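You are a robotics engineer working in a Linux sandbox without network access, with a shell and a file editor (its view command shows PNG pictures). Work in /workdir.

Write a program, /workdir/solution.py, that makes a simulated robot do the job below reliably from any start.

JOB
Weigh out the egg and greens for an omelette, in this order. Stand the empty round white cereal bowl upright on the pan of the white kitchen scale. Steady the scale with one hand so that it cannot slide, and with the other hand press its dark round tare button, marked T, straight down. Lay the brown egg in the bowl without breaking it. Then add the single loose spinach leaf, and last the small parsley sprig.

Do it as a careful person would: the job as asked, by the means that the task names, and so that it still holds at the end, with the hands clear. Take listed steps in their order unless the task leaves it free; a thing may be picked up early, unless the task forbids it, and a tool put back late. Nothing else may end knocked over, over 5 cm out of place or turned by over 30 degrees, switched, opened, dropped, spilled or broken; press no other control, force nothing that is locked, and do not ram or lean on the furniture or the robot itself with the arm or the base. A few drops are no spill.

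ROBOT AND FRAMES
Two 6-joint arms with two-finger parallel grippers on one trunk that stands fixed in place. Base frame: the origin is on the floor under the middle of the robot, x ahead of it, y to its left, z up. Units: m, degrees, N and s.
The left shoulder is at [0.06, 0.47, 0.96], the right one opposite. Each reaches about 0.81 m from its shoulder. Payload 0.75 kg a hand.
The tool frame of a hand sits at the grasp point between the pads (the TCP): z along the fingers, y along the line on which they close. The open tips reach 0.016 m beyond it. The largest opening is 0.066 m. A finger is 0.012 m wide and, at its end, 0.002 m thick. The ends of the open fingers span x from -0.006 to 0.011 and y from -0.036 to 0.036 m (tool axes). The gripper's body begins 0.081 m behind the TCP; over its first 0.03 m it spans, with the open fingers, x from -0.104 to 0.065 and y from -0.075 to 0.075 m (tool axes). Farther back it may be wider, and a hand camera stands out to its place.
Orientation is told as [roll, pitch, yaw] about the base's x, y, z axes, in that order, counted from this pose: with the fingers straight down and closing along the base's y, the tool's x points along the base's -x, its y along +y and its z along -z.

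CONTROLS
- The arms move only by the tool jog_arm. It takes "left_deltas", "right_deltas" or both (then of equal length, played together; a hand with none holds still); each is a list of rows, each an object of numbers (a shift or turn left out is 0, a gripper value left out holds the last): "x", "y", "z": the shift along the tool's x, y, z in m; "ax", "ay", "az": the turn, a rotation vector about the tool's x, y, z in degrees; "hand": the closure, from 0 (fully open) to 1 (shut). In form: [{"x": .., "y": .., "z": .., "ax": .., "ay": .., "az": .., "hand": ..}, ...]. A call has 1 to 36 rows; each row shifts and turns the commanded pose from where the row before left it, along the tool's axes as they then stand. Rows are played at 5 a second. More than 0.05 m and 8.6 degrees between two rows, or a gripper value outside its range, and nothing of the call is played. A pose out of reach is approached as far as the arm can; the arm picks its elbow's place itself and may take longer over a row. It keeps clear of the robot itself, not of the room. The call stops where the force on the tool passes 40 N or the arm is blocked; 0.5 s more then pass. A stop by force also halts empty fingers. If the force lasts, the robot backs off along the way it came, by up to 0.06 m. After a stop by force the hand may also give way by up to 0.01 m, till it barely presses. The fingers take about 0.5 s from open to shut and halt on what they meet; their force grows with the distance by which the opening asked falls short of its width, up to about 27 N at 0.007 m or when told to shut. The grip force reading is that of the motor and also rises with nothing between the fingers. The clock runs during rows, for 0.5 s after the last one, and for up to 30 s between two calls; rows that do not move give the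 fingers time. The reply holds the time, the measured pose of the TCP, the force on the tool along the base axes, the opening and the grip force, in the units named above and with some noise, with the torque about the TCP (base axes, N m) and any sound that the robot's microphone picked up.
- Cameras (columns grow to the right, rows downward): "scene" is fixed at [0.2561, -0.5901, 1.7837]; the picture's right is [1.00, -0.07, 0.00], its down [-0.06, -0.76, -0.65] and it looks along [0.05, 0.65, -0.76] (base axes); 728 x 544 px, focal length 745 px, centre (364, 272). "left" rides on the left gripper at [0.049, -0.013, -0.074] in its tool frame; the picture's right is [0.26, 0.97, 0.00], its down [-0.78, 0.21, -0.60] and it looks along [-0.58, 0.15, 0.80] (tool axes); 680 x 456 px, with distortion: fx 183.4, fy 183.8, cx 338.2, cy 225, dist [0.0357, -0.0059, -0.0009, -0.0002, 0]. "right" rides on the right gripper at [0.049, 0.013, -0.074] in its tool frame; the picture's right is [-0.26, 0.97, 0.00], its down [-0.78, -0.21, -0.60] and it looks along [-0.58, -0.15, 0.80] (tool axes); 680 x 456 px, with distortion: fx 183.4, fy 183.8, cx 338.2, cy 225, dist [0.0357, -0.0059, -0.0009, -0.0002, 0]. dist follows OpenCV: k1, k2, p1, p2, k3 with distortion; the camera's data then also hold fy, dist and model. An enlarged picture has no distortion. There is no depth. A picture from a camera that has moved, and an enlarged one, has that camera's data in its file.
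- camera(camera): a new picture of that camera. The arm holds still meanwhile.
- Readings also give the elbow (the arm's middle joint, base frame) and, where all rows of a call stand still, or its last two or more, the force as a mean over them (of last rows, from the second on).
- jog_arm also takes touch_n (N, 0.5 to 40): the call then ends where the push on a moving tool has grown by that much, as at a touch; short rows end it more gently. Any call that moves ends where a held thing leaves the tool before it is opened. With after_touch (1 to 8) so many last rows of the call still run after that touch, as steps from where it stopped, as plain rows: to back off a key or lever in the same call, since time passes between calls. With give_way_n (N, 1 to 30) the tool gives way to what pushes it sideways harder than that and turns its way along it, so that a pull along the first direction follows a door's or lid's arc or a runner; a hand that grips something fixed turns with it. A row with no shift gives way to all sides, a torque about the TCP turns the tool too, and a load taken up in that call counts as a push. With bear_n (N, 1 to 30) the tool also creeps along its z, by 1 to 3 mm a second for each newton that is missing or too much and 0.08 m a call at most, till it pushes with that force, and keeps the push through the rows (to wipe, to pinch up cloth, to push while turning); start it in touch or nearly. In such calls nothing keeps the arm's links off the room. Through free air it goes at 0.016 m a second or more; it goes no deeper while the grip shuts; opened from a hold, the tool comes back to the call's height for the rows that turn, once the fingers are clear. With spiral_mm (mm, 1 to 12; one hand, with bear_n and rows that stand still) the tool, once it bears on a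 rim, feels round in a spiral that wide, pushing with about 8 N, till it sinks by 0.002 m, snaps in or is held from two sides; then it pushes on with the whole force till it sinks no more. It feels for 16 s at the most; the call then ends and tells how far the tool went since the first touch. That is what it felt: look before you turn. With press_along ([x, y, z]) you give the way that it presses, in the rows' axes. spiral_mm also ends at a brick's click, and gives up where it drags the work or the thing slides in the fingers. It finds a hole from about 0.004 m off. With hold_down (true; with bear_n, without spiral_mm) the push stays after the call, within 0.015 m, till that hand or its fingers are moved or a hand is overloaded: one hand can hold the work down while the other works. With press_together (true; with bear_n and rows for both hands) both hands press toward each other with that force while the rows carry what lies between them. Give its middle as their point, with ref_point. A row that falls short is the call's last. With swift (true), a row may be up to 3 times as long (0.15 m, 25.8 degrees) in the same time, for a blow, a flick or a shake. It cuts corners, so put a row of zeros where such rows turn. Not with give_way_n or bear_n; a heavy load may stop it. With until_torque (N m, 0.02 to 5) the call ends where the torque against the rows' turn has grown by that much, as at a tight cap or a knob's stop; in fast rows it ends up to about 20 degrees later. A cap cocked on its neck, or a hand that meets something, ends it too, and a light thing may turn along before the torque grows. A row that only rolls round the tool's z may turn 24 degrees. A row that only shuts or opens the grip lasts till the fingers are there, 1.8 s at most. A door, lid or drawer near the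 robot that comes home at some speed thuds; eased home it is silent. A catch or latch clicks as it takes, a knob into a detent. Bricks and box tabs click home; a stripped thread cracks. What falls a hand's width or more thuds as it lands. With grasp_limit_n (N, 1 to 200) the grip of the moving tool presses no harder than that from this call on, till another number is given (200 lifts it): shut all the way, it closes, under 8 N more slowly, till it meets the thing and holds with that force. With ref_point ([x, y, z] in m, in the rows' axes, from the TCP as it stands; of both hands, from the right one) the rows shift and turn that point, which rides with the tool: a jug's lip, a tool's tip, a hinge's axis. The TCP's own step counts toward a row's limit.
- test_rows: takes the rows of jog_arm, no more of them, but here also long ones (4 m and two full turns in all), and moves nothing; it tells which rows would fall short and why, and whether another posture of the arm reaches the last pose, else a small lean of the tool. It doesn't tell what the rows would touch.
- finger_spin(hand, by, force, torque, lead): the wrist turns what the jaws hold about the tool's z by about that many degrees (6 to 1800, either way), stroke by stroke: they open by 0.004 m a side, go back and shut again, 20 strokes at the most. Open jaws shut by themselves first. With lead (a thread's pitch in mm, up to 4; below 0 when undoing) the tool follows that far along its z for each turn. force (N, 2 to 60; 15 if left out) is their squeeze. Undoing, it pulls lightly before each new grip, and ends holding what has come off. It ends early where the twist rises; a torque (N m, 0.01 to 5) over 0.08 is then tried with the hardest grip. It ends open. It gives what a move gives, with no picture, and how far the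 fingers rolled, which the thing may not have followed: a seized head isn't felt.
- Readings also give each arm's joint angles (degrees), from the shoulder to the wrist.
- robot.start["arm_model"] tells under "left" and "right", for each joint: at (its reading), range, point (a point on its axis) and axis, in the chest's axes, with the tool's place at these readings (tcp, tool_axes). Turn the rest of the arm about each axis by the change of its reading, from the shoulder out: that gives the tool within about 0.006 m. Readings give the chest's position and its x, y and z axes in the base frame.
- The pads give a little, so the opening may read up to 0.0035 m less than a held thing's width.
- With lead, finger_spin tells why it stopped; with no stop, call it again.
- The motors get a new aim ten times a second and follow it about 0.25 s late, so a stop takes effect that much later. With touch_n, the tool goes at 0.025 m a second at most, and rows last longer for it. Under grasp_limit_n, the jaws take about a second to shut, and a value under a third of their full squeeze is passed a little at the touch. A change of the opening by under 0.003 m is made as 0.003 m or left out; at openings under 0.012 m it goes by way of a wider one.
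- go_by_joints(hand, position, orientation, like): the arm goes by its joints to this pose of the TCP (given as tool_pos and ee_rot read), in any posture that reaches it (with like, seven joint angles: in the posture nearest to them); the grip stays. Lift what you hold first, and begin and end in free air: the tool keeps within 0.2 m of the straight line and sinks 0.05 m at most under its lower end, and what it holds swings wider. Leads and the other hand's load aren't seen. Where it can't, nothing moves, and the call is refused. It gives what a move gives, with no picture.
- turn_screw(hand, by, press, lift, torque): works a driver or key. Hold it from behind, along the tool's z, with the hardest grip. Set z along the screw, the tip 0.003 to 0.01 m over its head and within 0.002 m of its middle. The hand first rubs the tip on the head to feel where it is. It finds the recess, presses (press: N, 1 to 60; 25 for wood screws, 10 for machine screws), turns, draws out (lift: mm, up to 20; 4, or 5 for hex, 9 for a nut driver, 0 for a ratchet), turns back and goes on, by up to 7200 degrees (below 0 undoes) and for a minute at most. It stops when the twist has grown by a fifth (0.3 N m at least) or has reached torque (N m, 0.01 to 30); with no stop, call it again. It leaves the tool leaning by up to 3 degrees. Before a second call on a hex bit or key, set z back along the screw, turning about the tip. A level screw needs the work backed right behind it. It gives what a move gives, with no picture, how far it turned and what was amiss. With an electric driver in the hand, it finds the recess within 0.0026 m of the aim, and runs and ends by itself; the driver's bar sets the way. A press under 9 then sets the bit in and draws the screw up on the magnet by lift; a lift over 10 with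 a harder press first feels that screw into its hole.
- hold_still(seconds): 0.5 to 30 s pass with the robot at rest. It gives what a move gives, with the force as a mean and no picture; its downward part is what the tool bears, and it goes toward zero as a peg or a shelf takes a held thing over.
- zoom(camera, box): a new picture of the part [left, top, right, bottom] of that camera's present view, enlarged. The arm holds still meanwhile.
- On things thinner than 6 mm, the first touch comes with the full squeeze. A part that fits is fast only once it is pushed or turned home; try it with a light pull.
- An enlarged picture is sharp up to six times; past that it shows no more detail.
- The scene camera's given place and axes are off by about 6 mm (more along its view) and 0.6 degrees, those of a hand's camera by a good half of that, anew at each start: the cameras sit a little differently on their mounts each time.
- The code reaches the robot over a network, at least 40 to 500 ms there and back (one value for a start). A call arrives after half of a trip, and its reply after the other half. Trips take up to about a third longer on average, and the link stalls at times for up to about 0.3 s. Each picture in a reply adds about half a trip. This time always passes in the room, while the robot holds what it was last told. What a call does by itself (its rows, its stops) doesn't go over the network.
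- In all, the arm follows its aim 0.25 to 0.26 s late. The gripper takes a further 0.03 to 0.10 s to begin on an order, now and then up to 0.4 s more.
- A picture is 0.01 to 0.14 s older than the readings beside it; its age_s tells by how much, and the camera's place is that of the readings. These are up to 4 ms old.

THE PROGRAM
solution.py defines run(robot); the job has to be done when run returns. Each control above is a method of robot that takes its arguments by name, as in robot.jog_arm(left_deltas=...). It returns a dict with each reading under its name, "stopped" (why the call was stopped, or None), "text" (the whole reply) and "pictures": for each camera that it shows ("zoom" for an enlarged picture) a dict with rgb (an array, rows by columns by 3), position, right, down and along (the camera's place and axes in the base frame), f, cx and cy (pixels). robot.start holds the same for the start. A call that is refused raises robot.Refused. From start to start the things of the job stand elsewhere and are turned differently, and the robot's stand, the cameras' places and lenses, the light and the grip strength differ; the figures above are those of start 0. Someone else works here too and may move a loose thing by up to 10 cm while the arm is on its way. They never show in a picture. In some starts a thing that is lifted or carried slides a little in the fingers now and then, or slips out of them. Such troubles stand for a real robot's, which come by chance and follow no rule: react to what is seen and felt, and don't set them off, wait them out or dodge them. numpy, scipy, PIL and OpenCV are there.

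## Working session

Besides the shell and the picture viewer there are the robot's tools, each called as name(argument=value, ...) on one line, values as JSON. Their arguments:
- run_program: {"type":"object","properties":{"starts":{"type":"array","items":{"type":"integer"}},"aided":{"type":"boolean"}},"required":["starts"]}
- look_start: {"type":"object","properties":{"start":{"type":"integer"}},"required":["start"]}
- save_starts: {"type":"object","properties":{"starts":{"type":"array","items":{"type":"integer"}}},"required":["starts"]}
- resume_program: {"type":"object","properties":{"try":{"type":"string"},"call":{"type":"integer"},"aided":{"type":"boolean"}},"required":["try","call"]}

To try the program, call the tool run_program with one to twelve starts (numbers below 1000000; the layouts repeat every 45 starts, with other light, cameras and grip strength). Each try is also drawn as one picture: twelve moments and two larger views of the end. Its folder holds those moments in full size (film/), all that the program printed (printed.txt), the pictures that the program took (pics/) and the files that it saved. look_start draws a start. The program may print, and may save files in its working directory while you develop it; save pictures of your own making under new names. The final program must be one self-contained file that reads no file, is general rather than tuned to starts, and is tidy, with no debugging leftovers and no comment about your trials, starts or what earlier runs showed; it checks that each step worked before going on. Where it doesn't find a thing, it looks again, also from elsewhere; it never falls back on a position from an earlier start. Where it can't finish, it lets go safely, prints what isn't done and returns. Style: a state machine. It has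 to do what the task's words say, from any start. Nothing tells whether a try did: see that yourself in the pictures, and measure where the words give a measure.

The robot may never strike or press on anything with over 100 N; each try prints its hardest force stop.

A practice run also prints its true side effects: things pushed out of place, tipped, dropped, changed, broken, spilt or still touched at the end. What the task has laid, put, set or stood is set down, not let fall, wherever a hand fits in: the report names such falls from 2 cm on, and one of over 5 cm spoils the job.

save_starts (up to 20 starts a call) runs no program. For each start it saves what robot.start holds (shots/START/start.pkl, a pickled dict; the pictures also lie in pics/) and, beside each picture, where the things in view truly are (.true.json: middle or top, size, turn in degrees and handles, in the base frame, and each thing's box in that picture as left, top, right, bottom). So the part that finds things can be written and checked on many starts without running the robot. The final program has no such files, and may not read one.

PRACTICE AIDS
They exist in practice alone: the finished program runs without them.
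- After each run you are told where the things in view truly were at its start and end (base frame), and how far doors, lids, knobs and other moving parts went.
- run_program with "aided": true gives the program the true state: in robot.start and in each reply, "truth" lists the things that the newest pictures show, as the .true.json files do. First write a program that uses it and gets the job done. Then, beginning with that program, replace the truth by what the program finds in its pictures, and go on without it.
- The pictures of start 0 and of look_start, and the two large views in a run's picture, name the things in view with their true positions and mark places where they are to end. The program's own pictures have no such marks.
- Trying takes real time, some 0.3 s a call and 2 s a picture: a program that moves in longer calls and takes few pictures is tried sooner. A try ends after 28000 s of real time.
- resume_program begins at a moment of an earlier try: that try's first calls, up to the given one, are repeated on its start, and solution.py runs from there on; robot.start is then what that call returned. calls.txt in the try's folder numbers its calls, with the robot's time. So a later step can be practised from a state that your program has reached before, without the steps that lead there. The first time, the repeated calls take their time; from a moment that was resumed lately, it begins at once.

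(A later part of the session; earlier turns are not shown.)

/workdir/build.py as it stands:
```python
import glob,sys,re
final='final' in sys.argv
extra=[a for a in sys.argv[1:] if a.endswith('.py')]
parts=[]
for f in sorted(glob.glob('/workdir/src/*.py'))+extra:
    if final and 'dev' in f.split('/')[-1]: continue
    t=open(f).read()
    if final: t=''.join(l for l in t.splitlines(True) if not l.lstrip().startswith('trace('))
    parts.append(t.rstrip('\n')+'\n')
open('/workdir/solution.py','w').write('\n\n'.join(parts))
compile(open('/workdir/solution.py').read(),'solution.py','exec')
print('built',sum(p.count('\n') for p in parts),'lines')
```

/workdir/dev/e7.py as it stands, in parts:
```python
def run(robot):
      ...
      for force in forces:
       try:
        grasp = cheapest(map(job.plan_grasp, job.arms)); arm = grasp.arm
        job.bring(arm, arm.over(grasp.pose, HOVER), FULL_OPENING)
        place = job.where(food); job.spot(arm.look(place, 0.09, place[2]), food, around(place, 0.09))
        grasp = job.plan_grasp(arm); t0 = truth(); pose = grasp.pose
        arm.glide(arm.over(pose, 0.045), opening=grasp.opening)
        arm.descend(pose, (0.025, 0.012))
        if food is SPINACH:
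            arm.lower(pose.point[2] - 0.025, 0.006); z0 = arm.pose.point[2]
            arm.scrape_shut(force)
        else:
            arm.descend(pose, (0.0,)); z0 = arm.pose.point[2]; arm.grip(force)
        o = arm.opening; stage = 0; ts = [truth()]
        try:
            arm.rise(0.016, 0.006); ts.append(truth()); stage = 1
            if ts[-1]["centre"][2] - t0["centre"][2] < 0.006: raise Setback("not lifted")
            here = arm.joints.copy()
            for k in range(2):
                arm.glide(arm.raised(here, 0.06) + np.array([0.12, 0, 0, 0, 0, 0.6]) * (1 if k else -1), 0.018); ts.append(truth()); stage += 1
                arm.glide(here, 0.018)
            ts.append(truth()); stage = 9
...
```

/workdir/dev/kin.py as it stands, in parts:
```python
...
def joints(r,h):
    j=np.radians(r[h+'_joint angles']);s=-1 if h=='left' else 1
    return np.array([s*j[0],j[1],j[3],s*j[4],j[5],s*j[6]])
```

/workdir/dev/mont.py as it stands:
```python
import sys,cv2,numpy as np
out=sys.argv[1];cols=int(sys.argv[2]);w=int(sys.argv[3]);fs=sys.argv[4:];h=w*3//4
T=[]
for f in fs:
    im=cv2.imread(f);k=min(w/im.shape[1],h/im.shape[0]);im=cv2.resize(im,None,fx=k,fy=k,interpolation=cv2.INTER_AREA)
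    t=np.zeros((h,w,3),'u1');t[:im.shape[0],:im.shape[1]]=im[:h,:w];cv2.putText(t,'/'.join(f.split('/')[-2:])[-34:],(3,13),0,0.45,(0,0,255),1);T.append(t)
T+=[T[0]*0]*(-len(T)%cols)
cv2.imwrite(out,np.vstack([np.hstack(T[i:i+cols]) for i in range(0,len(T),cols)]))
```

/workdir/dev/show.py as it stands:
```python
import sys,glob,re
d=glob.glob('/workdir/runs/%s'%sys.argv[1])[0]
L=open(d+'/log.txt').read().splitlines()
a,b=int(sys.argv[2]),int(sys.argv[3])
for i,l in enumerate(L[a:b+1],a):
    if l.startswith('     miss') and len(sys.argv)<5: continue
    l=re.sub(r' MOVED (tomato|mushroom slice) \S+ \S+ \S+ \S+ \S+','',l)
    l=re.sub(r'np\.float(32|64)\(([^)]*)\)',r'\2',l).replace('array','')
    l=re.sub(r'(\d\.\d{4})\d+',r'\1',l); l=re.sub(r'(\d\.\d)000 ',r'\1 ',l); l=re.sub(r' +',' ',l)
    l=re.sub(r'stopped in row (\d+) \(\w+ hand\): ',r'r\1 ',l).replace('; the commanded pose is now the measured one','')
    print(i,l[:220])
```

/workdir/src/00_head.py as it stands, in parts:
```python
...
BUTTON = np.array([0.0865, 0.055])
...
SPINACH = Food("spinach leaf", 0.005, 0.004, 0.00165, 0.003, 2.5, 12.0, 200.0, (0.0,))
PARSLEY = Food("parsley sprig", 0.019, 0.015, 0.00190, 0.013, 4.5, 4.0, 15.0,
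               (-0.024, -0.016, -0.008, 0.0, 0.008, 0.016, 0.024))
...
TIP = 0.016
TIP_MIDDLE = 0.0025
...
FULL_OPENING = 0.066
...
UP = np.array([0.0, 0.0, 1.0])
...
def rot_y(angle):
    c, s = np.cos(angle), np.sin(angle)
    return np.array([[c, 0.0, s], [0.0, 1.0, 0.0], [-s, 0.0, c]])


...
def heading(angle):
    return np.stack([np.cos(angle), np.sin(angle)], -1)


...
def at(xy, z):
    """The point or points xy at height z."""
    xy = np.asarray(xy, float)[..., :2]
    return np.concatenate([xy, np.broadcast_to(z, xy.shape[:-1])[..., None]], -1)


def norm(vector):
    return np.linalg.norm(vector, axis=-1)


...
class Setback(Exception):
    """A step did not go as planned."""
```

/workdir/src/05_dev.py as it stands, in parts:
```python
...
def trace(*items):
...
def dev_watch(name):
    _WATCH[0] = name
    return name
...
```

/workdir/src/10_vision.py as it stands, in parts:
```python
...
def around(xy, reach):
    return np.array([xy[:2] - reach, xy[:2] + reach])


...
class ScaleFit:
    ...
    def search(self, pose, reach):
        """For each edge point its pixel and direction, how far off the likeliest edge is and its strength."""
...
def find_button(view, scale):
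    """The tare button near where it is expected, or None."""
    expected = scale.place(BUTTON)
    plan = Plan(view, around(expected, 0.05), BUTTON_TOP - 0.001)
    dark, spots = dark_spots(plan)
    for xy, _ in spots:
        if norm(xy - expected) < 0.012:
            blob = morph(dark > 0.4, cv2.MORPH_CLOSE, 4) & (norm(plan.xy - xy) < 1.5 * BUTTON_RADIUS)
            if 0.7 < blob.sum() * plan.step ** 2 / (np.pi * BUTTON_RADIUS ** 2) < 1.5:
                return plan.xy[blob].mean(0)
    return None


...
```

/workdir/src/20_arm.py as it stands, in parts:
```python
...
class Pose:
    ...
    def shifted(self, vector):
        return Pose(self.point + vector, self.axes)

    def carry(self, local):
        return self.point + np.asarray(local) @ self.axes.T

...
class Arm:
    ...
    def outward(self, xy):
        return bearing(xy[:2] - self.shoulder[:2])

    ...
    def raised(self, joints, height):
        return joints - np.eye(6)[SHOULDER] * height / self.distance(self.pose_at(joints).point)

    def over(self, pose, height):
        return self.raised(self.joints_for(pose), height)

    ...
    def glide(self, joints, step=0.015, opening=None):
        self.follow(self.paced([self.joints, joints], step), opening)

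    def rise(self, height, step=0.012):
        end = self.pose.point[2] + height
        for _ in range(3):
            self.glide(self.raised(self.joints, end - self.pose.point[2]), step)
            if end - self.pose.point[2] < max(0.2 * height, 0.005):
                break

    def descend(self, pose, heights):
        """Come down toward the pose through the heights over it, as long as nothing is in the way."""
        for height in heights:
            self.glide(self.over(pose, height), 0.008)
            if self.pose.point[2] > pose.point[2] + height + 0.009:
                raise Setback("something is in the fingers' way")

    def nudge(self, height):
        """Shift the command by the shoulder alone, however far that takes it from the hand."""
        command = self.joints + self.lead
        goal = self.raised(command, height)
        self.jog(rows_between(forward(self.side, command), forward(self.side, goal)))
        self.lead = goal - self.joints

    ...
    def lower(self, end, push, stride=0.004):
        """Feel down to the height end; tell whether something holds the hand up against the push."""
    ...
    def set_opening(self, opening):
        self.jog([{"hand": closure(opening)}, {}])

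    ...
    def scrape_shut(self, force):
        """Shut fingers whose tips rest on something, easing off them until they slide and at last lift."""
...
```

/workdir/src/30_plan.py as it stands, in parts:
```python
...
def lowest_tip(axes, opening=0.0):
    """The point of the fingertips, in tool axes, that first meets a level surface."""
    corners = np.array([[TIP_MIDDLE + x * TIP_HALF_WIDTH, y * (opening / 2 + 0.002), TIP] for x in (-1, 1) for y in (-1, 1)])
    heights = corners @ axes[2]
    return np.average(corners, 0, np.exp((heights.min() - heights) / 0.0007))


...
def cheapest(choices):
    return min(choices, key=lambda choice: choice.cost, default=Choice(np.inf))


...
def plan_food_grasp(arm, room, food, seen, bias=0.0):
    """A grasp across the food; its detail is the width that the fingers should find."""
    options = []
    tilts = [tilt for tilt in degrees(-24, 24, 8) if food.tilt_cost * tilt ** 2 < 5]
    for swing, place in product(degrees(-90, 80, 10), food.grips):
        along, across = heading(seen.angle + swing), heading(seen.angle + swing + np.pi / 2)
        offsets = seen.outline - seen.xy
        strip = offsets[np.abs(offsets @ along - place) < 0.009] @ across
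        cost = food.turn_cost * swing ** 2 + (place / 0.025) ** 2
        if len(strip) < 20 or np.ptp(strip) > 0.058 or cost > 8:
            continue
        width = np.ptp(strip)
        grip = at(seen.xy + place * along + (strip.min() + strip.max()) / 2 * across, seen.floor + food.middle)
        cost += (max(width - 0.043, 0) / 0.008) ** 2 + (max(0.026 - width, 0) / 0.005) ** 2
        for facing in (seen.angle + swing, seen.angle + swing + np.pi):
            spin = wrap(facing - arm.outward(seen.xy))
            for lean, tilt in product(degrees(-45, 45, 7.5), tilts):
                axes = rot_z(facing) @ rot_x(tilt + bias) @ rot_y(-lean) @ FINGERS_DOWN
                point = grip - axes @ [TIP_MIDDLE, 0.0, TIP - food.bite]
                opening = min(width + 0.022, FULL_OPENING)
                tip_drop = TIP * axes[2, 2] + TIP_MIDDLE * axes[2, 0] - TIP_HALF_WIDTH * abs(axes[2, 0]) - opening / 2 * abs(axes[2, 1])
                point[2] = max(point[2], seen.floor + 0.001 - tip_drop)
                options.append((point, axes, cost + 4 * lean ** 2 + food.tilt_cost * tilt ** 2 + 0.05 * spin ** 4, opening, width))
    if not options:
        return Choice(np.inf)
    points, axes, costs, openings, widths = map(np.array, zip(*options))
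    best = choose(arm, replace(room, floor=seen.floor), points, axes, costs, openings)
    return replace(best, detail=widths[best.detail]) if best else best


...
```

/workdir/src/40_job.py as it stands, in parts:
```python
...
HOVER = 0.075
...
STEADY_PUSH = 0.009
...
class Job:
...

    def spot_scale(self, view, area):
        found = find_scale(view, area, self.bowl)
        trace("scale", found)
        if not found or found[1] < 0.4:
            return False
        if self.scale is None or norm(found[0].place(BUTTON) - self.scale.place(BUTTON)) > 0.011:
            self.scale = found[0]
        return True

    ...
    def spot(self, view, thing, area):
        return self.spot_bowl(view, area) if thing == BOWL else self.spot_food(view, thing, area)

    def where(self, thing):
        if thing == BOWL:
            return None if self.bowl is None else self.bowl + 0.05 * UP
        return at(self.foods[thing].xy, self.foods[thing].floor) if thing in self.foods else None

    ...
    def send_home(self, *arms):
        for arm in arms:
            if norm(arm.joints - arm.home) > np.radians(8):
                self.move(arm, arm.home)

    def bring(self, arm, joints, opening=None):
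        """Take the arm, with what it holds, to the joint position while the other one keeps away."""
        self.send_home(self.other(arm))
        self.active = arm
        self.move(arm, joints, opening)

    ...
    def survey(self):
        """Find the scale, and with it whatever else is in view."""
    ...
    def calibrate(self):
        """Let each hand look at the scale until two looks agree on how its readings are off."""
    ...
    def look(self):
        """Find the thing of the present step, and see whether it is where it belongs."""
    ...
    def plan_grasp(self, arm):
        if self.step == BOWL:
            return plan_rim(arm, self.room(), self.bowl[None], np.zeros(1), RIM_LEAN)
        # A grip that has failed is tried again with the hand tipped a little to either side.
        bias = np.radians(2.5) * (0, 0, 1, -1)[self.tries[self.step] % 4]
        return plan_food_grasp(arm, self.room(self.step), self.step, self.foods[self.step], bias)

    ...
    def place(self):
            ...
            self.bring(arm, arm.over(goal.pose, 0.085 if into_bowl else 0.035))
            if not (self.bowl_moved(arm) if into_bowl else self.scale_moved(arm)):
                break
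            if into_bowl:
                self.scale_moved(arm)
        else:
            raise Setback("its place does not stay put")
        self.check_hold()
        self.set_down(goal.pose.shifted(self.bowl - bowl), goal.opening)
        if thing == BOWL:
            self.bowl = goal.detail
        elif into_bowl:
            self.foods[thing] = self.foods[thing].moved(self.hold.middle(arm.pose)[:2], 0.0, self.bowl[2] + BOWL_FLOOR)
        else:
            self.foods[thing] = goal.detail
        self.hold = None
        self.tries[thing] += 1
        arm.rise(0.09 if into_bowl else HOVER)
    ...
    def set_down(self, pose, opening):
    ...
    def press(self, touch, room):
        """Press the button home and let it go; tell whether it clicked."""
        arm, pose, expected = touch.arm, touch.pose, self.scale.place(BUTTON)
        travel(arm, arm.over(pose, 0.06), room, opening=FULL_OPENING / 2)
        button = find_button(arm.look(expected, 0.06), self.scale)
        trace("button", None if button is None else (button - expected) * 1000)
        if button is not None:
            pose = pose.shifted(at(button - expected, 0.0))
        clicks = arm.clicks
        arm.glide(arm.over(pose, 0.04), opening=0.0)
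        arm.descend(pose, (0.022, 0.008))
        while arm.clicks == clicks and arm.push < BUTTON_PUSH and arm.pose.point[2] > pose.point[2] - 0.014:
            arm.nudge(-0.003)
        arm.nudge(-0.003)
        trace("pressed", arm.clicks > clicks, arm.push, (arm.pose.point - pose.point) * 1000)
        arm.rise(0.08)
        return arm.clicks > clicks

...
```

```bash
cd /workdir && cat > dev/e8.py <<'EOF'
def run(robot):
    job = Job(robot); job.survey(); job.calibrate()
    food = job.step = SPINACH; dev_watch(food.name)
    job.look()
    def truth():
        r = [t for t in robot.hold_still(seconds=0.5)["truth"] if t["name"] == food.name]
        return r[0] if r else dict(centre=[0, 0, 0], tilt=-1, yaw=0)
    for lean, share in EXP:
       stage = 0
       try:
        grasp = cheapest(map(job.plan_grasp, job.arms)); arm = grasp.arm
        job.bring(arm, arm.over(grasp.pose, HOVER), FULL_OPENING)
        place = job.where(food); job.spot(arm.look(place, 0.09, place[2]), food, around(place, 0.09))
        grasp = job.plan_grasp(arm); t0 = truth(); pose = grasp.pose
        tip = pose.carry([TIP_MIDDLE, 0, TIP])
        sign = 1 if -pose.axes[:2, 0] @ heading(arm.outward(tip)) > 0 else -1
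        axes = pose.axes @ rot_y(-sign * np.radians(lean))
        low = lowest_tip(axes); ref = np.array([TIP_MIDDLE, 0, TIP]) * (1 - share) + share * low
        point = tip - axes @ ref; point[2] = tip[2] - (axes @ low)[2]
        pose = Pose(point, axes)
        arm.glide(arm.over(pose, 0.06), opening=grasp.opening)
        arm.glide(arm.over(pose, 0.04))
        arm.descend(pose, (0.025, 0.012))
        arm.lower(pose.point[2] - 0.025, 0.006); z0 = arm.pose.point[2]; err = (arm.pose.point - pose.point) * 1000
        arm.scrape_shut(food.squeeze)
        o = arm.opening; ts = [truth()]
        try:
            arm.rise(0.016, 0.006); ts.append(truth()); stage = 1
            if ts[-1]["centre"][2] - t0["centre"][2] < 0.006: raise Setback("not lifted")
            here = arm.joints.copy()
            arm.glide(arm.raised(here, 0.03) + np.array([0.08, 0, 0, 0, 0, 0.3]), 0.018); stage += 1
            arm.glide(here, 0.018)
            ts.append(truth()); stage = 9
        except Setback: pass
        trace("RESULT", lean, share, "OK  " if stage == 9 else "FAIL", stage, "err", err.round(1), "open %.1f->%.1f" % (o * 1000, arm.opening * 1000), "tilts", [t["tilt"] for t in ts], "yaw", t0["yaw"], ts[0]["yaw"], "out %.2f" % (axes[:2, 2] @ heading(arm.outward(tip))))
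        if stage == 9: arm.lower(z0 + 0.003, 0.005)
        arm.set_opening(0.06); arm.rise(0.06)
       except Setback as e:
        trace("RESULT", lean, share, e); arm.set_opening(0.06); arm.rise(0.06)
       if stage < 9: job.look()
    job.send_home(*job.arms)
EXP = [(lean, share) for lean in (15, 25, 35) for share in (1.0, 0.0, 0.6)]
EOF
python3 build.py dev/e8.py
```

```text
built 1907 lines
```

run_program(starts=[12,13,16,22], aided=true)

```text
start 12: the program ran to its end; ended at 367 s after 300 calls; force stops 0; side effects: none; picture: runs/021_start12/film.png
truly, at the start (base frame, m): cereal bowl middle [0.426, 0.329, 0.934], turned 23.0 degrees; kitchen scale pan top [0.564, 0.067, 0.918], turned -91.0 degrees; kitchen scale middle [0.546, 0.067, 0.909], turned -91.0 degrees; kitchen scale tare button middle [0.459, 0.013, 0.919], slid to -0.0 (shut 0.0, open 0.002); egg middle [0.504, -0.144, 0.919], turned -146.0 degrees; spinach leaf middle [0.361, -0.159, 0.904], turned 55.0 degrees; parsley sprig middle [0.37, 0.102, 0.921], turned -112.0 degrees
truly, at the end (base frame, m): cereal bowl middle [0.426, 0.329, 0.934], turned 23.0 degrees; kitchen scale pan top [0.564, 0.067, 0.918], turned -91.0 degrees; kitchen scale middle [0.546, 0.067, 0.909], turned -91.0 degrees; kitchen scale tare button middle [0.459, 0.013, 0.919], slid to -0.0 (shut 0.0, open 0.002); egg middle [0.504, -0.144, 0.919], turned -146.0 degrees; spinach leaf middle [0.354, -0.15, 0.904], turned 58.0 degrees; parsley sprig middle [0.37, 0.102, 0.921], turned -112.0 degrees
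truly, parts that move: kitchen scale tare button slides from 0 (shut) to 2 (open) mm: -0 at the start, -0 to -0 on the way, -0 at the end; top right island drawer slides from 0 (shut) to 475 (open) mm: 0 at the start, 0 to 0 on the way, 0 at the end; dial turns from 0 (shut) to 355 (open) degrees: 0 at the start, 0 to 0 on the way, 0 at the end; second right island drawer slides from 0 (shut) to 475 (open) mm: 0 at the start, 0 to 0 on the way, 0 at the end

start 13: the program ran to its end; ended at 300 s after 243 calls; force stops 1, the hardest at 40 N; side effects: none; picture: runs/021_start13/film.png
truly, at the start (base frame, m): cereal bowl middle [0.45, 0.202, 0.934], turned -7.0 degrees; kitchen scale pan top [0.471, -0.048, 0.918], turned 180.0 degrees; kitchen scale middle [0.471, -0.03, 0.909], turned 180.0 degrees; kitchen scale tare button middle [0.416, 0.056, 0.919], slid to -0.0 (shut 0.0, open 0.002); egg middle [0.299, -0.203, 0.919], turned -22.0 degrees; spinach leaf middle [0.318, -0.077, 0.904], turned -102.0 degrees; parsley sprig middle [0.296, 0.261, 0.921], turned 171.0 degrees; top right island drawer middle [0.477, 0.07, 0.779], slid to 0.0 (shut 0.0, open 0.475)
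truly, at the end (base frame, m): cereal bowl middle [0.45, 0.202, 0.934], turned -7.0 degrees; kitchen scale pan top [0.554, -0.062, 0.918], turned -180.0 degrees; kitchen scale middle [0.554, -0.044, 0.909], turned -180.0 degrees; kitchen scale tare button middle [0.499, 0.042, 0.919], slid to -0.0 (shut 0.0, open 0.002); egg middle [0.299, -0.203, 0.919], turned -22.0 degrees; spinach leaf middle [0.346, -0.067, 0.904], turned -116.0 degrees; parsley sprig middle [0.296, 0.261, 0.921], turned 171.0 degrees; square dinner plate middle [0.659, 0.503, 0.914], turned -83.0 degrees
truly, parts that move: kitchen scale tare button slides from 0 (shut) to 2 (open) mm: -0 at the start, -0 to -0 on the way, -0 at the end; top right island drawer slides from 0 (shut) to 475 (open) mm: 0 at the start, 0 to 0 on the way, 0 at the end; dial turns from 0 (shut) to 355 (open) degrees: 0 at the start, 0 to 0 on the way, 0 at the end; second right island drawer slides from 0 (shut) to 475 (open) mm: 0 at the start, 0 to 0 on the way, 0 at the end

start 16: the program ran to its end; ended at 380 s after 245 calls; force stops 0; side effects: none; picture: runs/021_start16/film.png
truly, at the start (base frame, m): cereal bowl middle [0.478, 0.307, 0.934], turned 89.0 degrees; kitchen scale pan top [0.502, 0.057, 0.918], turned 162.0 degrees; kitchen scale middle [0.508, 0.074, 0.909], turned 162.0 degrees; kitchen scale tare button middle [0.482, 0.173, 0.919], slid to -0.0 (shut 0.0, open 0.002); egg middle [0.542, -0.167, 0.919], turned 112.0 degrees; spinach leaf middle [0.331, -0.203, 0.904], turned -81.0 degrees; parsley sprig middle [0.318, 0.173, 0.921], turned 75.0 degrees
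truly, at the end (base frame, m): cereal bowl middle [0.478, 0.307, 0.934], turned 89.0 degrees; kitchen scale pan top [0.502, 0.057, 0.918], turned 162.0 degrees; kitchen scale middle [0.508, 0.074, 0.909], turned 162.0 degrees; kitchen scale tare button middle [0.482, 0.173, 0.919], slid to -0.0 (shut 0.0, open 0.002); egg middle [0.542, -0.167, 0.919], turned 112.0 degrees; spinach leaf middle [0.351, -0.182, 0.904], turned -87.0 degrees; parsley sprig middle [0.318, 0.173, 0.921], turned 75.0 degrees
truly, parts that move: kitchen scale tare button slides from 0 (shut) to 2 (open) mm: -0 at the start, -0 to -0 on the way, -0 at the end; top right island drawer slides from 0 (shut) to 475 (open) mm: 0 at the start, 0 to 0 on the way, 0 at the end; dial turns from 0 (shut) to 355 (open) degrees: 0 at the start, 0 to 0 on the way, 0 at the end; second right island drawer slides from 0 (shut) to 475 (open) mm: 0 at the start, 0 to 0 on the way, 0 at the end

start 22: the program ran to its end; ended at 368 s after 265 calls; force stops 0; side effects: none; picture: runs/021_start22/film.png
truly, at the start (base frame, m): cereal bowl middle [0.399, 0.29, 0.934], turned 19.0 degrees; kitchen scale pan top [0.512, -0.042, 0.918], turned -83.0 degrees; kitchen scale middle [0.494, -0.044, 0.909], turned -83.0 degrees; kitchen scale tare button middle [0.415, -0.109, 0.919], slid to -0.0 (shut 0.0, open 0.002); egg middle [0.42, -0.207, 0.919], turned -132.0 degrees; spinach leaf middle [0.298, -0.116, 0.904], turned 63.0 degrees; parsley sprig middle [0.284, 0.008, 0.921], turned -4.0 degrees; top right island drawer middle [0.477, -0.03, 0.779], slid to 0.0 (shut 0.0, open 0.475)
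truly, at the end (base frame, m): cereal bowl middle [0.399, 0.29, 0.934], turned 19.0 degrees; kitchen scale pan top [0.512, -0.042, 0.918], turned -83.0 degrees; kitchen scale middle [0.494, -0.044, 0.909], turned -83.0 degrees; kitchen scale tare button middle [0.415, -0.109, 0.919], slid to -0.0 (shut 0.0, open 0.002); egg middle [0.42, -0.207, 0.919], turned -132.0 degrees; spinach leaf middle [0.273, -0.107, 0.904], turned 71.0 degrees; parsley sprig middle [0.284, 0.008, 0.921], turned -4.0 degrees; china garlic spoon middle [0.585, 0.595, 0.916], turned -59.0 degrees; square dinner plate middle [0.659, 0.403, 0.914], turned -83.0 degrees; china salt spoon middle [0.635, 0.619, 0.916], turned -57.0 degrees
truly, parts that move: kitchen scale tare button slides from 0 (shut) to 2 (open) mm: -0 at the start, -0 to -0 on the way, -0 at the end; top right island drawer slides from 0 (shut) to 475 (open) mm: 0 at the start, 0 to 0 on the way, 0 at the end; dial turns from 0 (shut) to 355 (open) degrees: 0 at the start, 0 to 0 on the way, 0 at the end; second right island drawer slides from 0 (shut) to 475 (open) mm: 0 at the start, 0 to 0 on the way, 0 at the end
```

```bash
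cd /workdir && for d in runs/021*; do echo $d; grep -h RESULT $d/log.txt | cut -c8-170; done; for s in 17 19 0; do grep -B3 "^food parsley" runs/020_start$s/log.txt | grep "look [lr]" | tail -3 | tr '\n' ' '; echo; done
```

```text
runs/021_start12
15 1.0000 OK   9 err [-0.6 -1.8 -2.2] open 39.4->39.4 tilts [9, 8, 8] yaw 55.0000 54.0000 out 0.26
15 0.0000 OK   9 err [ 0.5 -1.2 -2.2] open 40.3->40.3 tilts [10, 7, 7] yaw 54.0000 55.0000 out 0.26
15 0.6000 OK   9 err [ 2.2  0.2 -2.3] open 40.0->40.0 tilts [9, 8, 8] yaw 55.0000 55.0000 out 0.26
25 1.0000 OK   9 err [-0.2 -0.3 -1.7] open 39.7->39.7 tilts [9, 7, 8] yaw 54.0000 54.0000 out 0.42
25 0.0000 OK   9 err [-0.5  0.6 -2.1] open 39.7->39.7 tilts [10, 8, 8] yaw 54.0000 54.0000 out 0.42
25 0.6000 OK   9 err [ 1.8  0.8 -1.9] open 39.4->39.4 tilts [9, 7, 7] yaw 54.0000 54.0000 out 0.42
35 1.0000 OK   9 err [ 0.2 -0.3 -1.5] open 40.0->40.0 tilts [10, 8, 8] yaw 56.0000 56.0000 out 0.57
35 0.0000 OK   9 err [-1.   0.7 -1.9] open 39.7->39.7 tilts [10, 8, 8] yaw 56.0000 56.0000 out 0.57
35 0.6000 the right arm was stopped in row 1 (right hand): the held thing left the tool
runs/021_start13
15 1.0000 OK   9 err [-3.6  0.5 -0.4] open 39.3->39.3 tilts [10, 11, 11] yaw -102.0000 -104.0000 out 0.25
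15 0.0000 the right arm was stopped in row 1 (right hand): the force on the tool passed its limit at 40 N (the readings are from after the stop)
15 0.6000 FAIL 0 err [-0.1 -1.2 -0.5] open 37.1->16.2 tilts [10] yaw -105.0000 -107.0000 out 0.25
25 1.0000 OK   9 err [ 1.8 -0.6 -0.6] open 39.9->39.9 tilts [10, 12, 11] yaw -107.0000 -107.0000 out 0.42
25 0.0000 the right arm was stopped in row 1 (right hand): the held thing left the tool
25 0.6000 OK   9 err [ 0.1  0.5 -0.2] open 39.6->39.6 tilts [10, 12, 12] yaw -117.0000 -118.0000 out 0.42
35 1.0000 OK   9 err [-0.1 -0.4 -0.5] open 39.8->39.8 tilts [10, 12, 11] yaw -118.0000 -118.0000 out 0.57
35 0.0000 FAIL 0 err [ 0.4 -0.6 -0.5] open 35.6->15.7 tilts [9] yaw -117.0000 -119.0000 out 0.57
35 0.6000 FAIL 1 err [ -9.6 -13.7  -0.3] open 22.4->0.0 tilts [10, 10] yaw -119.0000 -113.0000 out 0.68
runs/021_start16
15 1.0000 OK   9 err [-1.  -0.8 -1.1] open 39.1->39.1 tilts [10, 11, 11] yaw -81.0000 -81.0000 out 0.17
15 0.0000 FAIL 0 err [ 0.3  0.5 -1.4] open 36.8->18.9 tilts [10] yaw -80.0000 -83.0000 out 0.17
15 0.6000 FAIL 0 err [-0.4 -1.6 -1.5] open 36.3->17.7 tilts [9] yaw -83.0000 -85.0000 out 0.18
25 1.0000 OK   9 err [ 1.3  0.6 -1.3] open 38.9->38.9 tilts [10, 11, 11] yaw -85.0000 -85.0000 out 0.31
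25 0.0000 FAIL 0 err [ 1.9 -0.7 -1.2] open 33.1->9.0 tilts [10] yaw -84.0000 -85.0000 out 0.31
25 0.6000 OK   9 err [ 1.8  0.7 -1.4] open 40.3->40.3 tilts [10, 11, 11] yaw -85.0000 -85.0000 out 0.31
35 1.0000 OK   9 err [ 0.8 -2.  -1.7] open 39.8->39.8 tilts [10, 11, 11] yaw -85.0000 -85.0000 out 0.42
35 0.0000 FAIL 0 err [ 1.1  1.2 -1.4] open 37.3->3.9 tilts [10] yaw -85.0000 -86.0000 out 0.42
35 0.6000 FAIL 0 err [-0.1 -0.7 -1.6] open 38.9->12.4 tilts [11] yaw -86.0000 -87.0000 out 0.43
runs/021_start22
15 1.0000 OK   9 err [ 0.9 -0.5 -1.7] open 39.2->39.2 tilts [9, 7, 8] yaw 63.0000 63.0000 out 0.26
15 0.0000 OK   9 err [-0.7  2.8 -1.8] open 40.2->40.2 tilts [10, 8, 7] yaw 63.0000 63.0000 out 0.26
15 0.6000 OK   9 err [-0.7 -0.7 -1.6] open 39.7->39.7 tilts [9, 8, 7] yaw 62.0000 62.0000 out 0.26
25 1.0000 OK   9 err [ 0.9  1.8 -1.5] open 38.9->38.9 tilts [9, 8, 8] yaw 64.0000 63.0000 out 0.42
25 0.0000 FAIL 0 err [ 1.1  0.7 -1.3] open 39.4->20.0 tilts [10] yaw 64.0000 66.0000 out 0.42
25 0.6000 FAIL 0 err [ 0.4  2.3 -1.2] open 38.3->13.2 tilts [11] yaw 67.0000 67.0000 out 0.42
35 1.0000 OK   9 err [ 1.2 -1.3 -0.9] open 39.2->39.2 tilts [10, 8, 8] yaw 68.0000 68.0000 out 0.57
35 0.0000 FAIL 0 err [ 3.5  2.7 -1.1] open 37.0->12.7 tilts [11] yaw 67.0000 69.0000 out 0.57
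35 0.6000 FAIL 0 err [-1.7  2.2 -0.9] open 37.0->11.6 tilts [11] yaw 69.0000 71.0000 out 0.57
  look left v022   look left v023   look left v025 
  look right v024   look right v025   look right v027 
  look left v031   look left v032   look left v035 
```

```bash
cd /workdir && n=$(grep -n "MOVED kitchen" runs/021_start13/log.txt | head -1 | cut -d: -f1); python3 dev/show.py 021_start13 $((n-22)) $((n+6)) | cut -c1-200; grep -n "passed its limit" runs/021_start13/log.txt | head -1| cut -c1-120; python3 dev/show.py 020_start16 40 62 | cut -c1-200;  python3 dev/mont.py /tmp/m.png 3 520 runs/020_start17/v023.jpg runs/020_start19/v025.jpg runs/020_start0/v032.jpg runs/020_start17/v025.jpg runs/020_start19/v027.jpg runs/020_start0/v035.jpg
```

```text
181  jog right 152.5 1 [ 0.3122 -0.0892 0.9192] L 0.406 F 17 15.8 o 0.0617 | [0.327, -0.076, 0.904] tilt 10
182  jog right 153.3 1 [ 0.3122 -0.0894 0.9193] L 0.406 F 5 1.5 o 0.0617 | [0.327, -0.076, 0.904] tilt 10
183  jog right 156.6 1 [ 0.3122 -0.0892 0.9196] L 0.406 F 6 -1.1 o 0.0349 | [0.332, -0.072, 0.904] tilt 9
184  jog right 157.4 1 [ 0.312 -0.0891 0.9196] L 0.406 F 5 2.4 o 0.0349 | [0.332, -0.072, 0.904] tilt 10
185  jog right 158.2 1 [ 0.3115 -0.0896 0.9195] L 0.406 F 7 -3.1 o 0.0349 | [0.332, -0.072, 0.904] tilt 9
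186  jog right 159.6 1 [ 0.3116 -0.0886 0.9213] L 0.406 F 6 -0.4 o 0.0273 | [0.333, -0.069, 0.904] tilt 9
187  jog right 161.2 1 [ 0.3115 -0.0884 0.9227] L 0.406 F 2 -0.7 o 0.0080 STOP r1 the held thing left the tool | [0.335, -0.068, 0.904] tilt 9
188 RESULT 25 0.0 the right arm was r1 the held thing left the tool
189  jog right 162.6 2 [ 0.3114 -0.0883 0.9229] L 0.406 F 1 -0.8 o 0.0602 | [0.336, -0.068, 0.904] tilt 10
190  jog right 164.7 7 [ 0.3115 -0.0872 0.9816] L 0.407 F 12 -2.5 o 0.0602 | [0.336, -0.068, 0.904] tilt 10
192  jog right 166.7 7 [ 0.3253 -0.0661 1.0521] L 0.570 F 28 -12.1 o 0.0659 | [0.336, -0.068, 0.904] tilt 10
194  look right v013
195 food spinach leaf (([ 0.3229, -0.0749]), 57, 0.056, 0.041, True, 0.9)
196  jog right 168.3 4 [ 0.3247 -0.0725 0.9938] L 0.510 F 22 3.6 o 0.0659 | [0.336, -0.068, 0.904] tilt 10
198  look right v014
199 food spinach leaf (([ 0.3221, -0.0752]), 57, 0.057, 0.041, True, 0.9)
200  jog right 171.8 8 [ 0.3225 -0.0762 0.982 ] L 0.419 F 17 0.6 o 0.0630 | [0.336, -0.068, 0.904] tilt 10
202  jog right 173.0 3 [ 0.322 -0.0754 0.9586] L 0.419 F 14 -2.4 o 0.0630 | [0.336, -0.068, 0.904] tilt 10 MOVED kitchen scale [0.471, -0.03, 0.909]->[0.53, -0.04, 0.909]
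204  jog right 174.2 3 [ 0.3226 -0.0743 0.9476] L 0.420 F 15 -1.8 o 0.0630 | [0.336, -0.068, 0.904] tilt 10 MOVED kitchen scale [0.53, -0.04, 0.909]->[0.554, -0.044, 0.909]
206  jog right 175.4 3 [ 0.3216 -0.0751 0.9307] L 0.421 F 6 2.3 o 0.0630 | [0.336, -0.068, 0.904] tilt 10
208  jog right 176.2 1 [ 0.3213 -0.0755 0.9269] L 0.421 F 8 1.6 o 0.0630 | [0.336, -0.068, 0.904] tilt 10
209  jog right 177.0 1 [ 0.3215 -0.0753 0.923 ] L 0.421 F 6 4.3 o 0.0630 | [0.336, -0.068, 0.904] tilt 10
94:  jog right 79.8000 1 [ 0.3057 -0.0849  0.92  ] L 0.440 F 3 2.7000 o 0.0357  STOP stopped in row 1 (right hand): the 
40 food spinach leaf (([ 0.3323, -0.1941]), 102, 0.06, 0.041, True, 0.9)
41 food parsley sprig (([0.3176, 0.1644]), 155, 0.078, 0.034, True, 0.9)
42 ===== NEXT cereal bowl
43 ===== LOOK cereal bowl
44  jog left 34.5 10 [0.4898 0.33 1.1002] L 0.572 F 26 -13.0 o 0.0660 | [0.478, 0.307, 0.934] tilt 0
46  look left v006
47 bowl [(0.5727, ([0.4795, 0.3275, 0.9 ]))]
48 ===== PICK cereal bowl
49 grasp left cost 0.3 lean 16 L 0.369 roll 92 at [0.4131 0.3474 0.953 ] open 0.042 [0.4795 0.3275 0.9 ]
50  jog left 39.6 15 [0.4111 0.3489 1.0286] L 0.383 F 15 2.2 o 0.0660 | [0.456, 0.346, 0.934] tilt 0
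52  look left v007
53 bowl [(0.7215, ([0.442, 0.386, 0.9 ]))]
54 grasp left cost 0.0 lean 16 L 0.325 roll 91 at [0.3738 0.3984 0.953 ] open 0.042 [0.442 0.386 0.9 ]
55  jog left 42.2 4 [0.3658 0.3979 1.032 ] L 0.336 F 13 2.7 o 0.0660 | [0.446, 0.366, 0.934] tilt 0 MOVED cereal bowl [0.456, 0.346, 0.934]->[0.446, 0.366, 0.934]
57  look left v008
58 bowl [(0.8130, ([0.4415, 0.386 , 0.9 ]))]
59 grasp left cost 0.0 lean 16 L 0.324 roll 91 at [0.3733 0.3985 0.953 ] open 0.042 [0.4415 0.386 0.9 ]
60  jog left 44.6 4 [0.37 0.4005 0.9994] L 0.337 F 8 -2.5 o 0.0421 | [0.446, 0.366, 0.934] tilt 0
62  jog left 46.1 3 [0.3721 0.3988 0.9844] L 0.337 F 11 -1.6 o 0.0421 | [0.446, 0.366, 0.934] tilt 0
```

View /tmp/m.png

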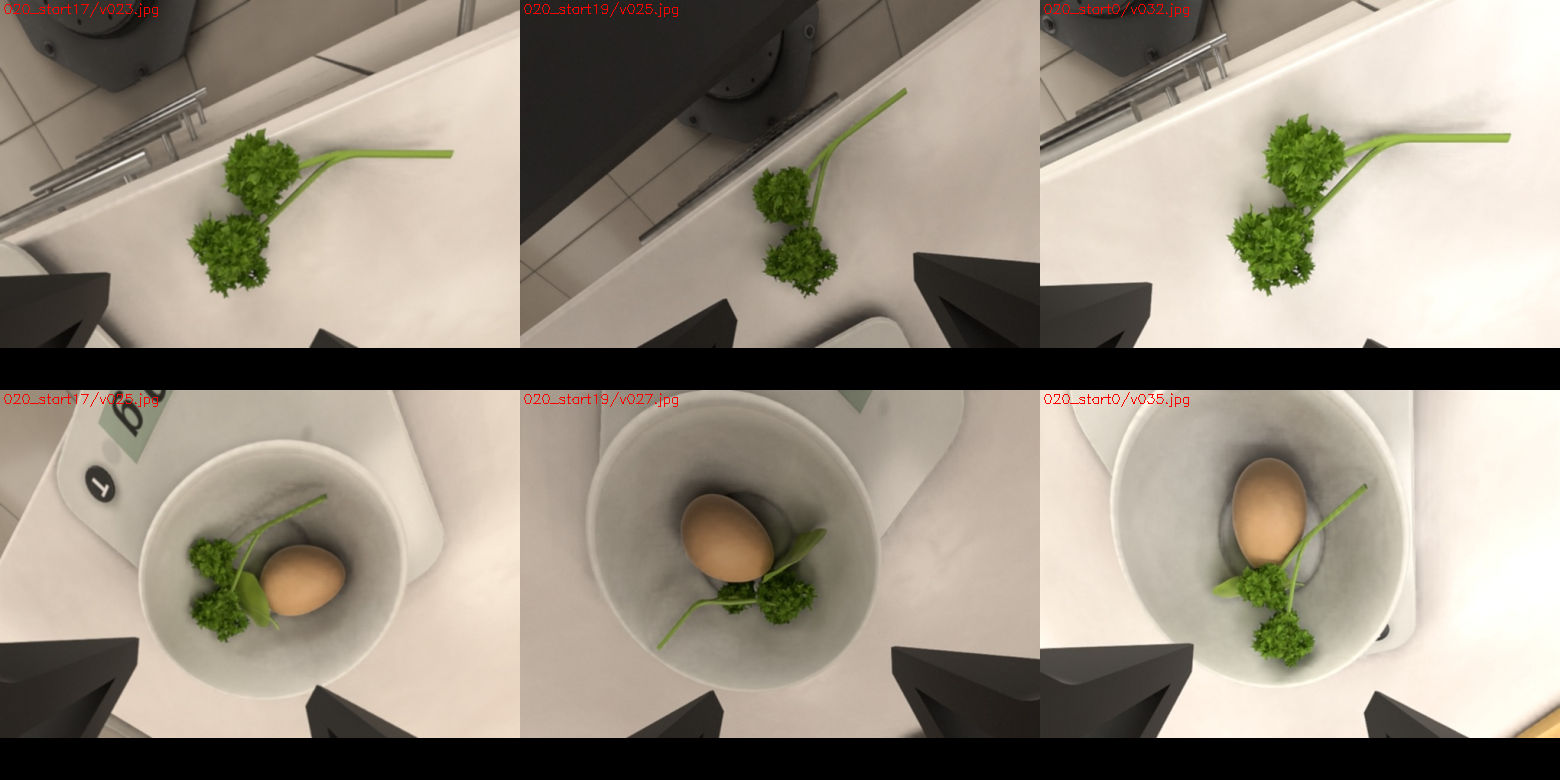

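```bash
cd /workdir && cat > dev/rel.py <<'EOF'
import sys,glob,re
for name in sys.argv[2:]:
  print(name)
  for d in sorted(glob.glob('/workdir/runs/%s*'%sys.argv[1])):
    L=open(d+'/log.txt').read().splitlines()
    blocks=[];cur=None
    for l in L:
        if l.startswith('====='):
            cur=[l]; blocks.append(cur)
        elif cur is not None: cur.append(l)
    for k,b in enumerate(blocks):
        if b[0].startswith('===== PLACE '+name):
            g=[l for l in b if l.startswith('goal')]
            if not g or 'RELAY' in g[-1]: continue
            out=[]
            for l in b:
                m=re.match(r'  jog \w+ \S+ (\d+) \[\s*(\S+)\s+(\S+)\s+(\S+?)\s*\].*\| \[\S+ \S+ (\S+)\] tilt (\d+)(.*)',l)
                if m: out.append('%.0f/%.0f%s'%(float(m[4])*1000-900,float(m[5])*1000-900,''.join('*'+x[0] for x in re.findall(r'MOVED (\w+)',m[7]))))
                if l.startswith('landed'): out.append('L%.1f'%(1000*float(l.split()[1])))
            print(d[-7:], re.search(r'cost.*L \S+',g[-1])[0], ' '.join(out[1:]))
EOF
python3 dev/rel.py 020 parsley spinach egg
```

```text
parsley
_start0 cost 4.9 lean 12 L 0.575 92/88 87/83*s 82/79*c 79/77 76/74*e L4.2 68/75 149/76
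start13 cost 6.9 lean 24 L 0.557 106/94 90/79 86/77 80/73 80/72 L1.4 80/74*c*s 163/73
start15 cost 7.2 lean 36 L 0.553 106/104 90/92*c*e*s 90/92 87/91 82/89*c*s L1.9 79/83 167/74
start16 cost 9.2 lean 18 L 0.575 94/88 80/76
start17 cost 3.5 lean 12 L 0.555 90/83*e 80/77*s 76/73*e 73/70*s 73/70 L5.6 72/61*c*e*s 156/62
start18 cost 8.1 lean 24 L 0.542 99/101 87/88 82/83 80/82 L4.9 80/75*c*e 167/75
start19 cost 7.1 lean 18 L 0.558 103/94 93/90*c*e 88/89*s 80/86 79/85*c*e L-0.2 74/65*c*e*s 162/65
_start2 cost 7.0 lean 24 L 0.553 100/102 86/88 80/84 78/82 77/82 L0.6 72/69 165/69
start20 cost 4.0 lean 0 L 0.546 89/89 84/85*s 84/85 84/85 L7.7 83/83*c 165/81
start21 cost 7.6 lean 30 L 0.570 94/95 83/84*e*s 77/79*e 75/77*s 68/69 L-1.2 65/61*s 149/61
start22 cost 6.2 lean 18 L 0.579 96/93 80/77 77/74 71/70*s 70/70 70/70 L-1.3 69/65 160/65
spinach
_start0 cost 7.0 lean 12 L 0.561 101/85 89/72 82/66 77/61 73/56 72/55 71/55 L-3.0 71/55 152/55
start13 cost 9.4 lean 6 L 0.570 96/83 86/72 82/68 79/66 75/61 73/60 73/59 L-1.7 70/46 164/46
start15 cost 10.2 lean 18 L 0.566 102/86 85/70 82/66 77/62 78/62 L-0.1 77/58 164/58
start16 cost 9.8 lean 18 L 0.555 104/87 87/70 83/67 80/63 78/62 L1.0 76/46 163/35*s
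start17 cost 9.9 lean 24 L 0.561 103/90 85/72 82/69 78/66 L2.8 78/52 163/52
start18 cost 11.2 lean 24 L 0.539 110/96 91/76 86/71 83/68 82/67 81/66 L2.3 81/45 169/45
start19 cost 10.2 lean 12 L 0.546 99/85 88/73 82/68 77/62 76/62 L-1.0 76/47 158/47
_start2 cost 8.3 lean 24 L 0.553 98/82 83/66 76/59 75/58 74/57 L1.9 73/41 154/41
start20 cost 10.1 lean 18 L 0.488 100/85 87/72 81/66 79/63 77/62 L0.1 77/57 160/57
start21 cost 9.6 lean 18 L 0.576 100/87 86/73 82/70 75/62 75/62 L-0.7 73/56 157/56
start22 cost 9.9 lean 24 L 0.564 100/85 81/66 78/63 L2.6 76/46 167/46
egg
_start0 cost 1.7 lean 6 L 0.561 75/75 62/61 57/57 52/52 45/45 45/45 44/45 L4.6 44/45 130/45
start12 cost 6.9 lean 24 L 0.581 74/65 58/50 54/46 53/45 53/45 51/45 51/45 L5.6 51/45 139/45
start13 cost 2.3 lean 18 L 0.549 75/68 57/51 57/51 52/47 52/46 L6.2 46/45 138/45
start15 cost 3.7 lean 18 L 0.576 75/69 62/56 56/50 54/48 54/48 L7.2 53/45 142/45
start16 cost 4.1 lean 18 L 0.570 76/67 62/53 58/49 L5.2 54/45 148/45
start17 cost 4.1 lean 24 L 0.573 75/75 62/62 57/57 53/53 51/51 46/46 46/46 46/46 L7.3 46/45 141/45
start18 cost 4.1 lean 18 L 0.574 76/72 64/60 56/52 50/46 49/46 49/45 L6.5 46/45 137/45
start19 cost 1.9 lean 6 L 0.564 74/68 58/52 54/48 52/46 51/45 48/45 46/45 46/45 L6.9 46/45 129/45
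_start2 cost 2.4 lean 24 L 0.563 80/65 70/54 62/47 62/47 62/47 L5.9 57/45 149/45
start20 cost 1.4 lean 0 L 0.561 70/65 62/57 60/54 56/51 52/47 50/45 50/45 50/45 L7.8 49/45 130/45
start21 cost 3.6 lean 18 L 0.587 77/73 61/57 56/53 51/48 51/48 51/48 L6.5 45/45 133/45
start22 cost 5.0 lean 24 L 0.576 77/70 64/58 57/51 57/51 50/45 50/45 50/45 L5.6 51/45*c 132/45
```

```bash
cd /workdir && python3 - <<'EOF'
def rep(a,b):
    global s
    assert s.count(a)==1,(s.count(a),a)
    s=s.replace(a,b)
p='src/30_plan.py'; s=open(p).read()
rep('''                point = grip - axes @ [TIP_MIDDLE, 0.0, TIP - food.bite]
''','''                if food is SPINACH:
                    # Only the lowest part of the fingertips gets hold of the leaf's edge.
                    point = at(grip, seen.floor) - axes @ lowest_tip(axes)
                else:
                    point = grip - axes @ [TIP_MIDDLE, 0.0, TIP - food.bite]
''')
open(p,'w').write(s)
p='src/10_vision.py'; s=open(p).read()
rep("        if norm(xy - expected) < 0.012:","        if norm(xy - expected) < 0.025:")
open(p,'w').write(s)
p='src/40_job.py'; s=open(p).read()
rep('''    def spot_scale(self, view, area):
''','''    def spot_scale(self, view, area):
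        """Tell whether the view shows the scale; note its place if that differs by more than the view may err."""
''')
rep('''        if self.scale is None or norm(found[0].place(BUTTON) - self.scale.place(BUTTON)) > 0.011:
''','''        error = 0.006 if norm(view.position - self.robot.start["pictures"]["scene"]["position"]) < 0.01 else 0.022
        if self.scale is None or norm(found[0].place(BUTTON) - self.scale.place(BUTTON)) > error:
''')
rep('''        arm.nudge(-0.003)
        trace("pressed"''','''        arm.nudge(-0.004)
        arm.lower(pose.point[2] - 0.02, STEADY_PUSH)
        trace("pressed"''')
rep('''        self.set_down(goal.pose.shifted(self.bowl - bowl), goal.opening)
''','''        # The parsley is let go just over the leaf, which may stand on edge.
        spare = 0.010 * (into_bowl and thing is PARSLEY)
        self.set_down(goal.pose.shifted(self.bowl - bowl + spare * UP), goal.opening)
''')
open(p,'w').write(s)
EOF
python3 build.py
```

```text
built 1874 lines
```

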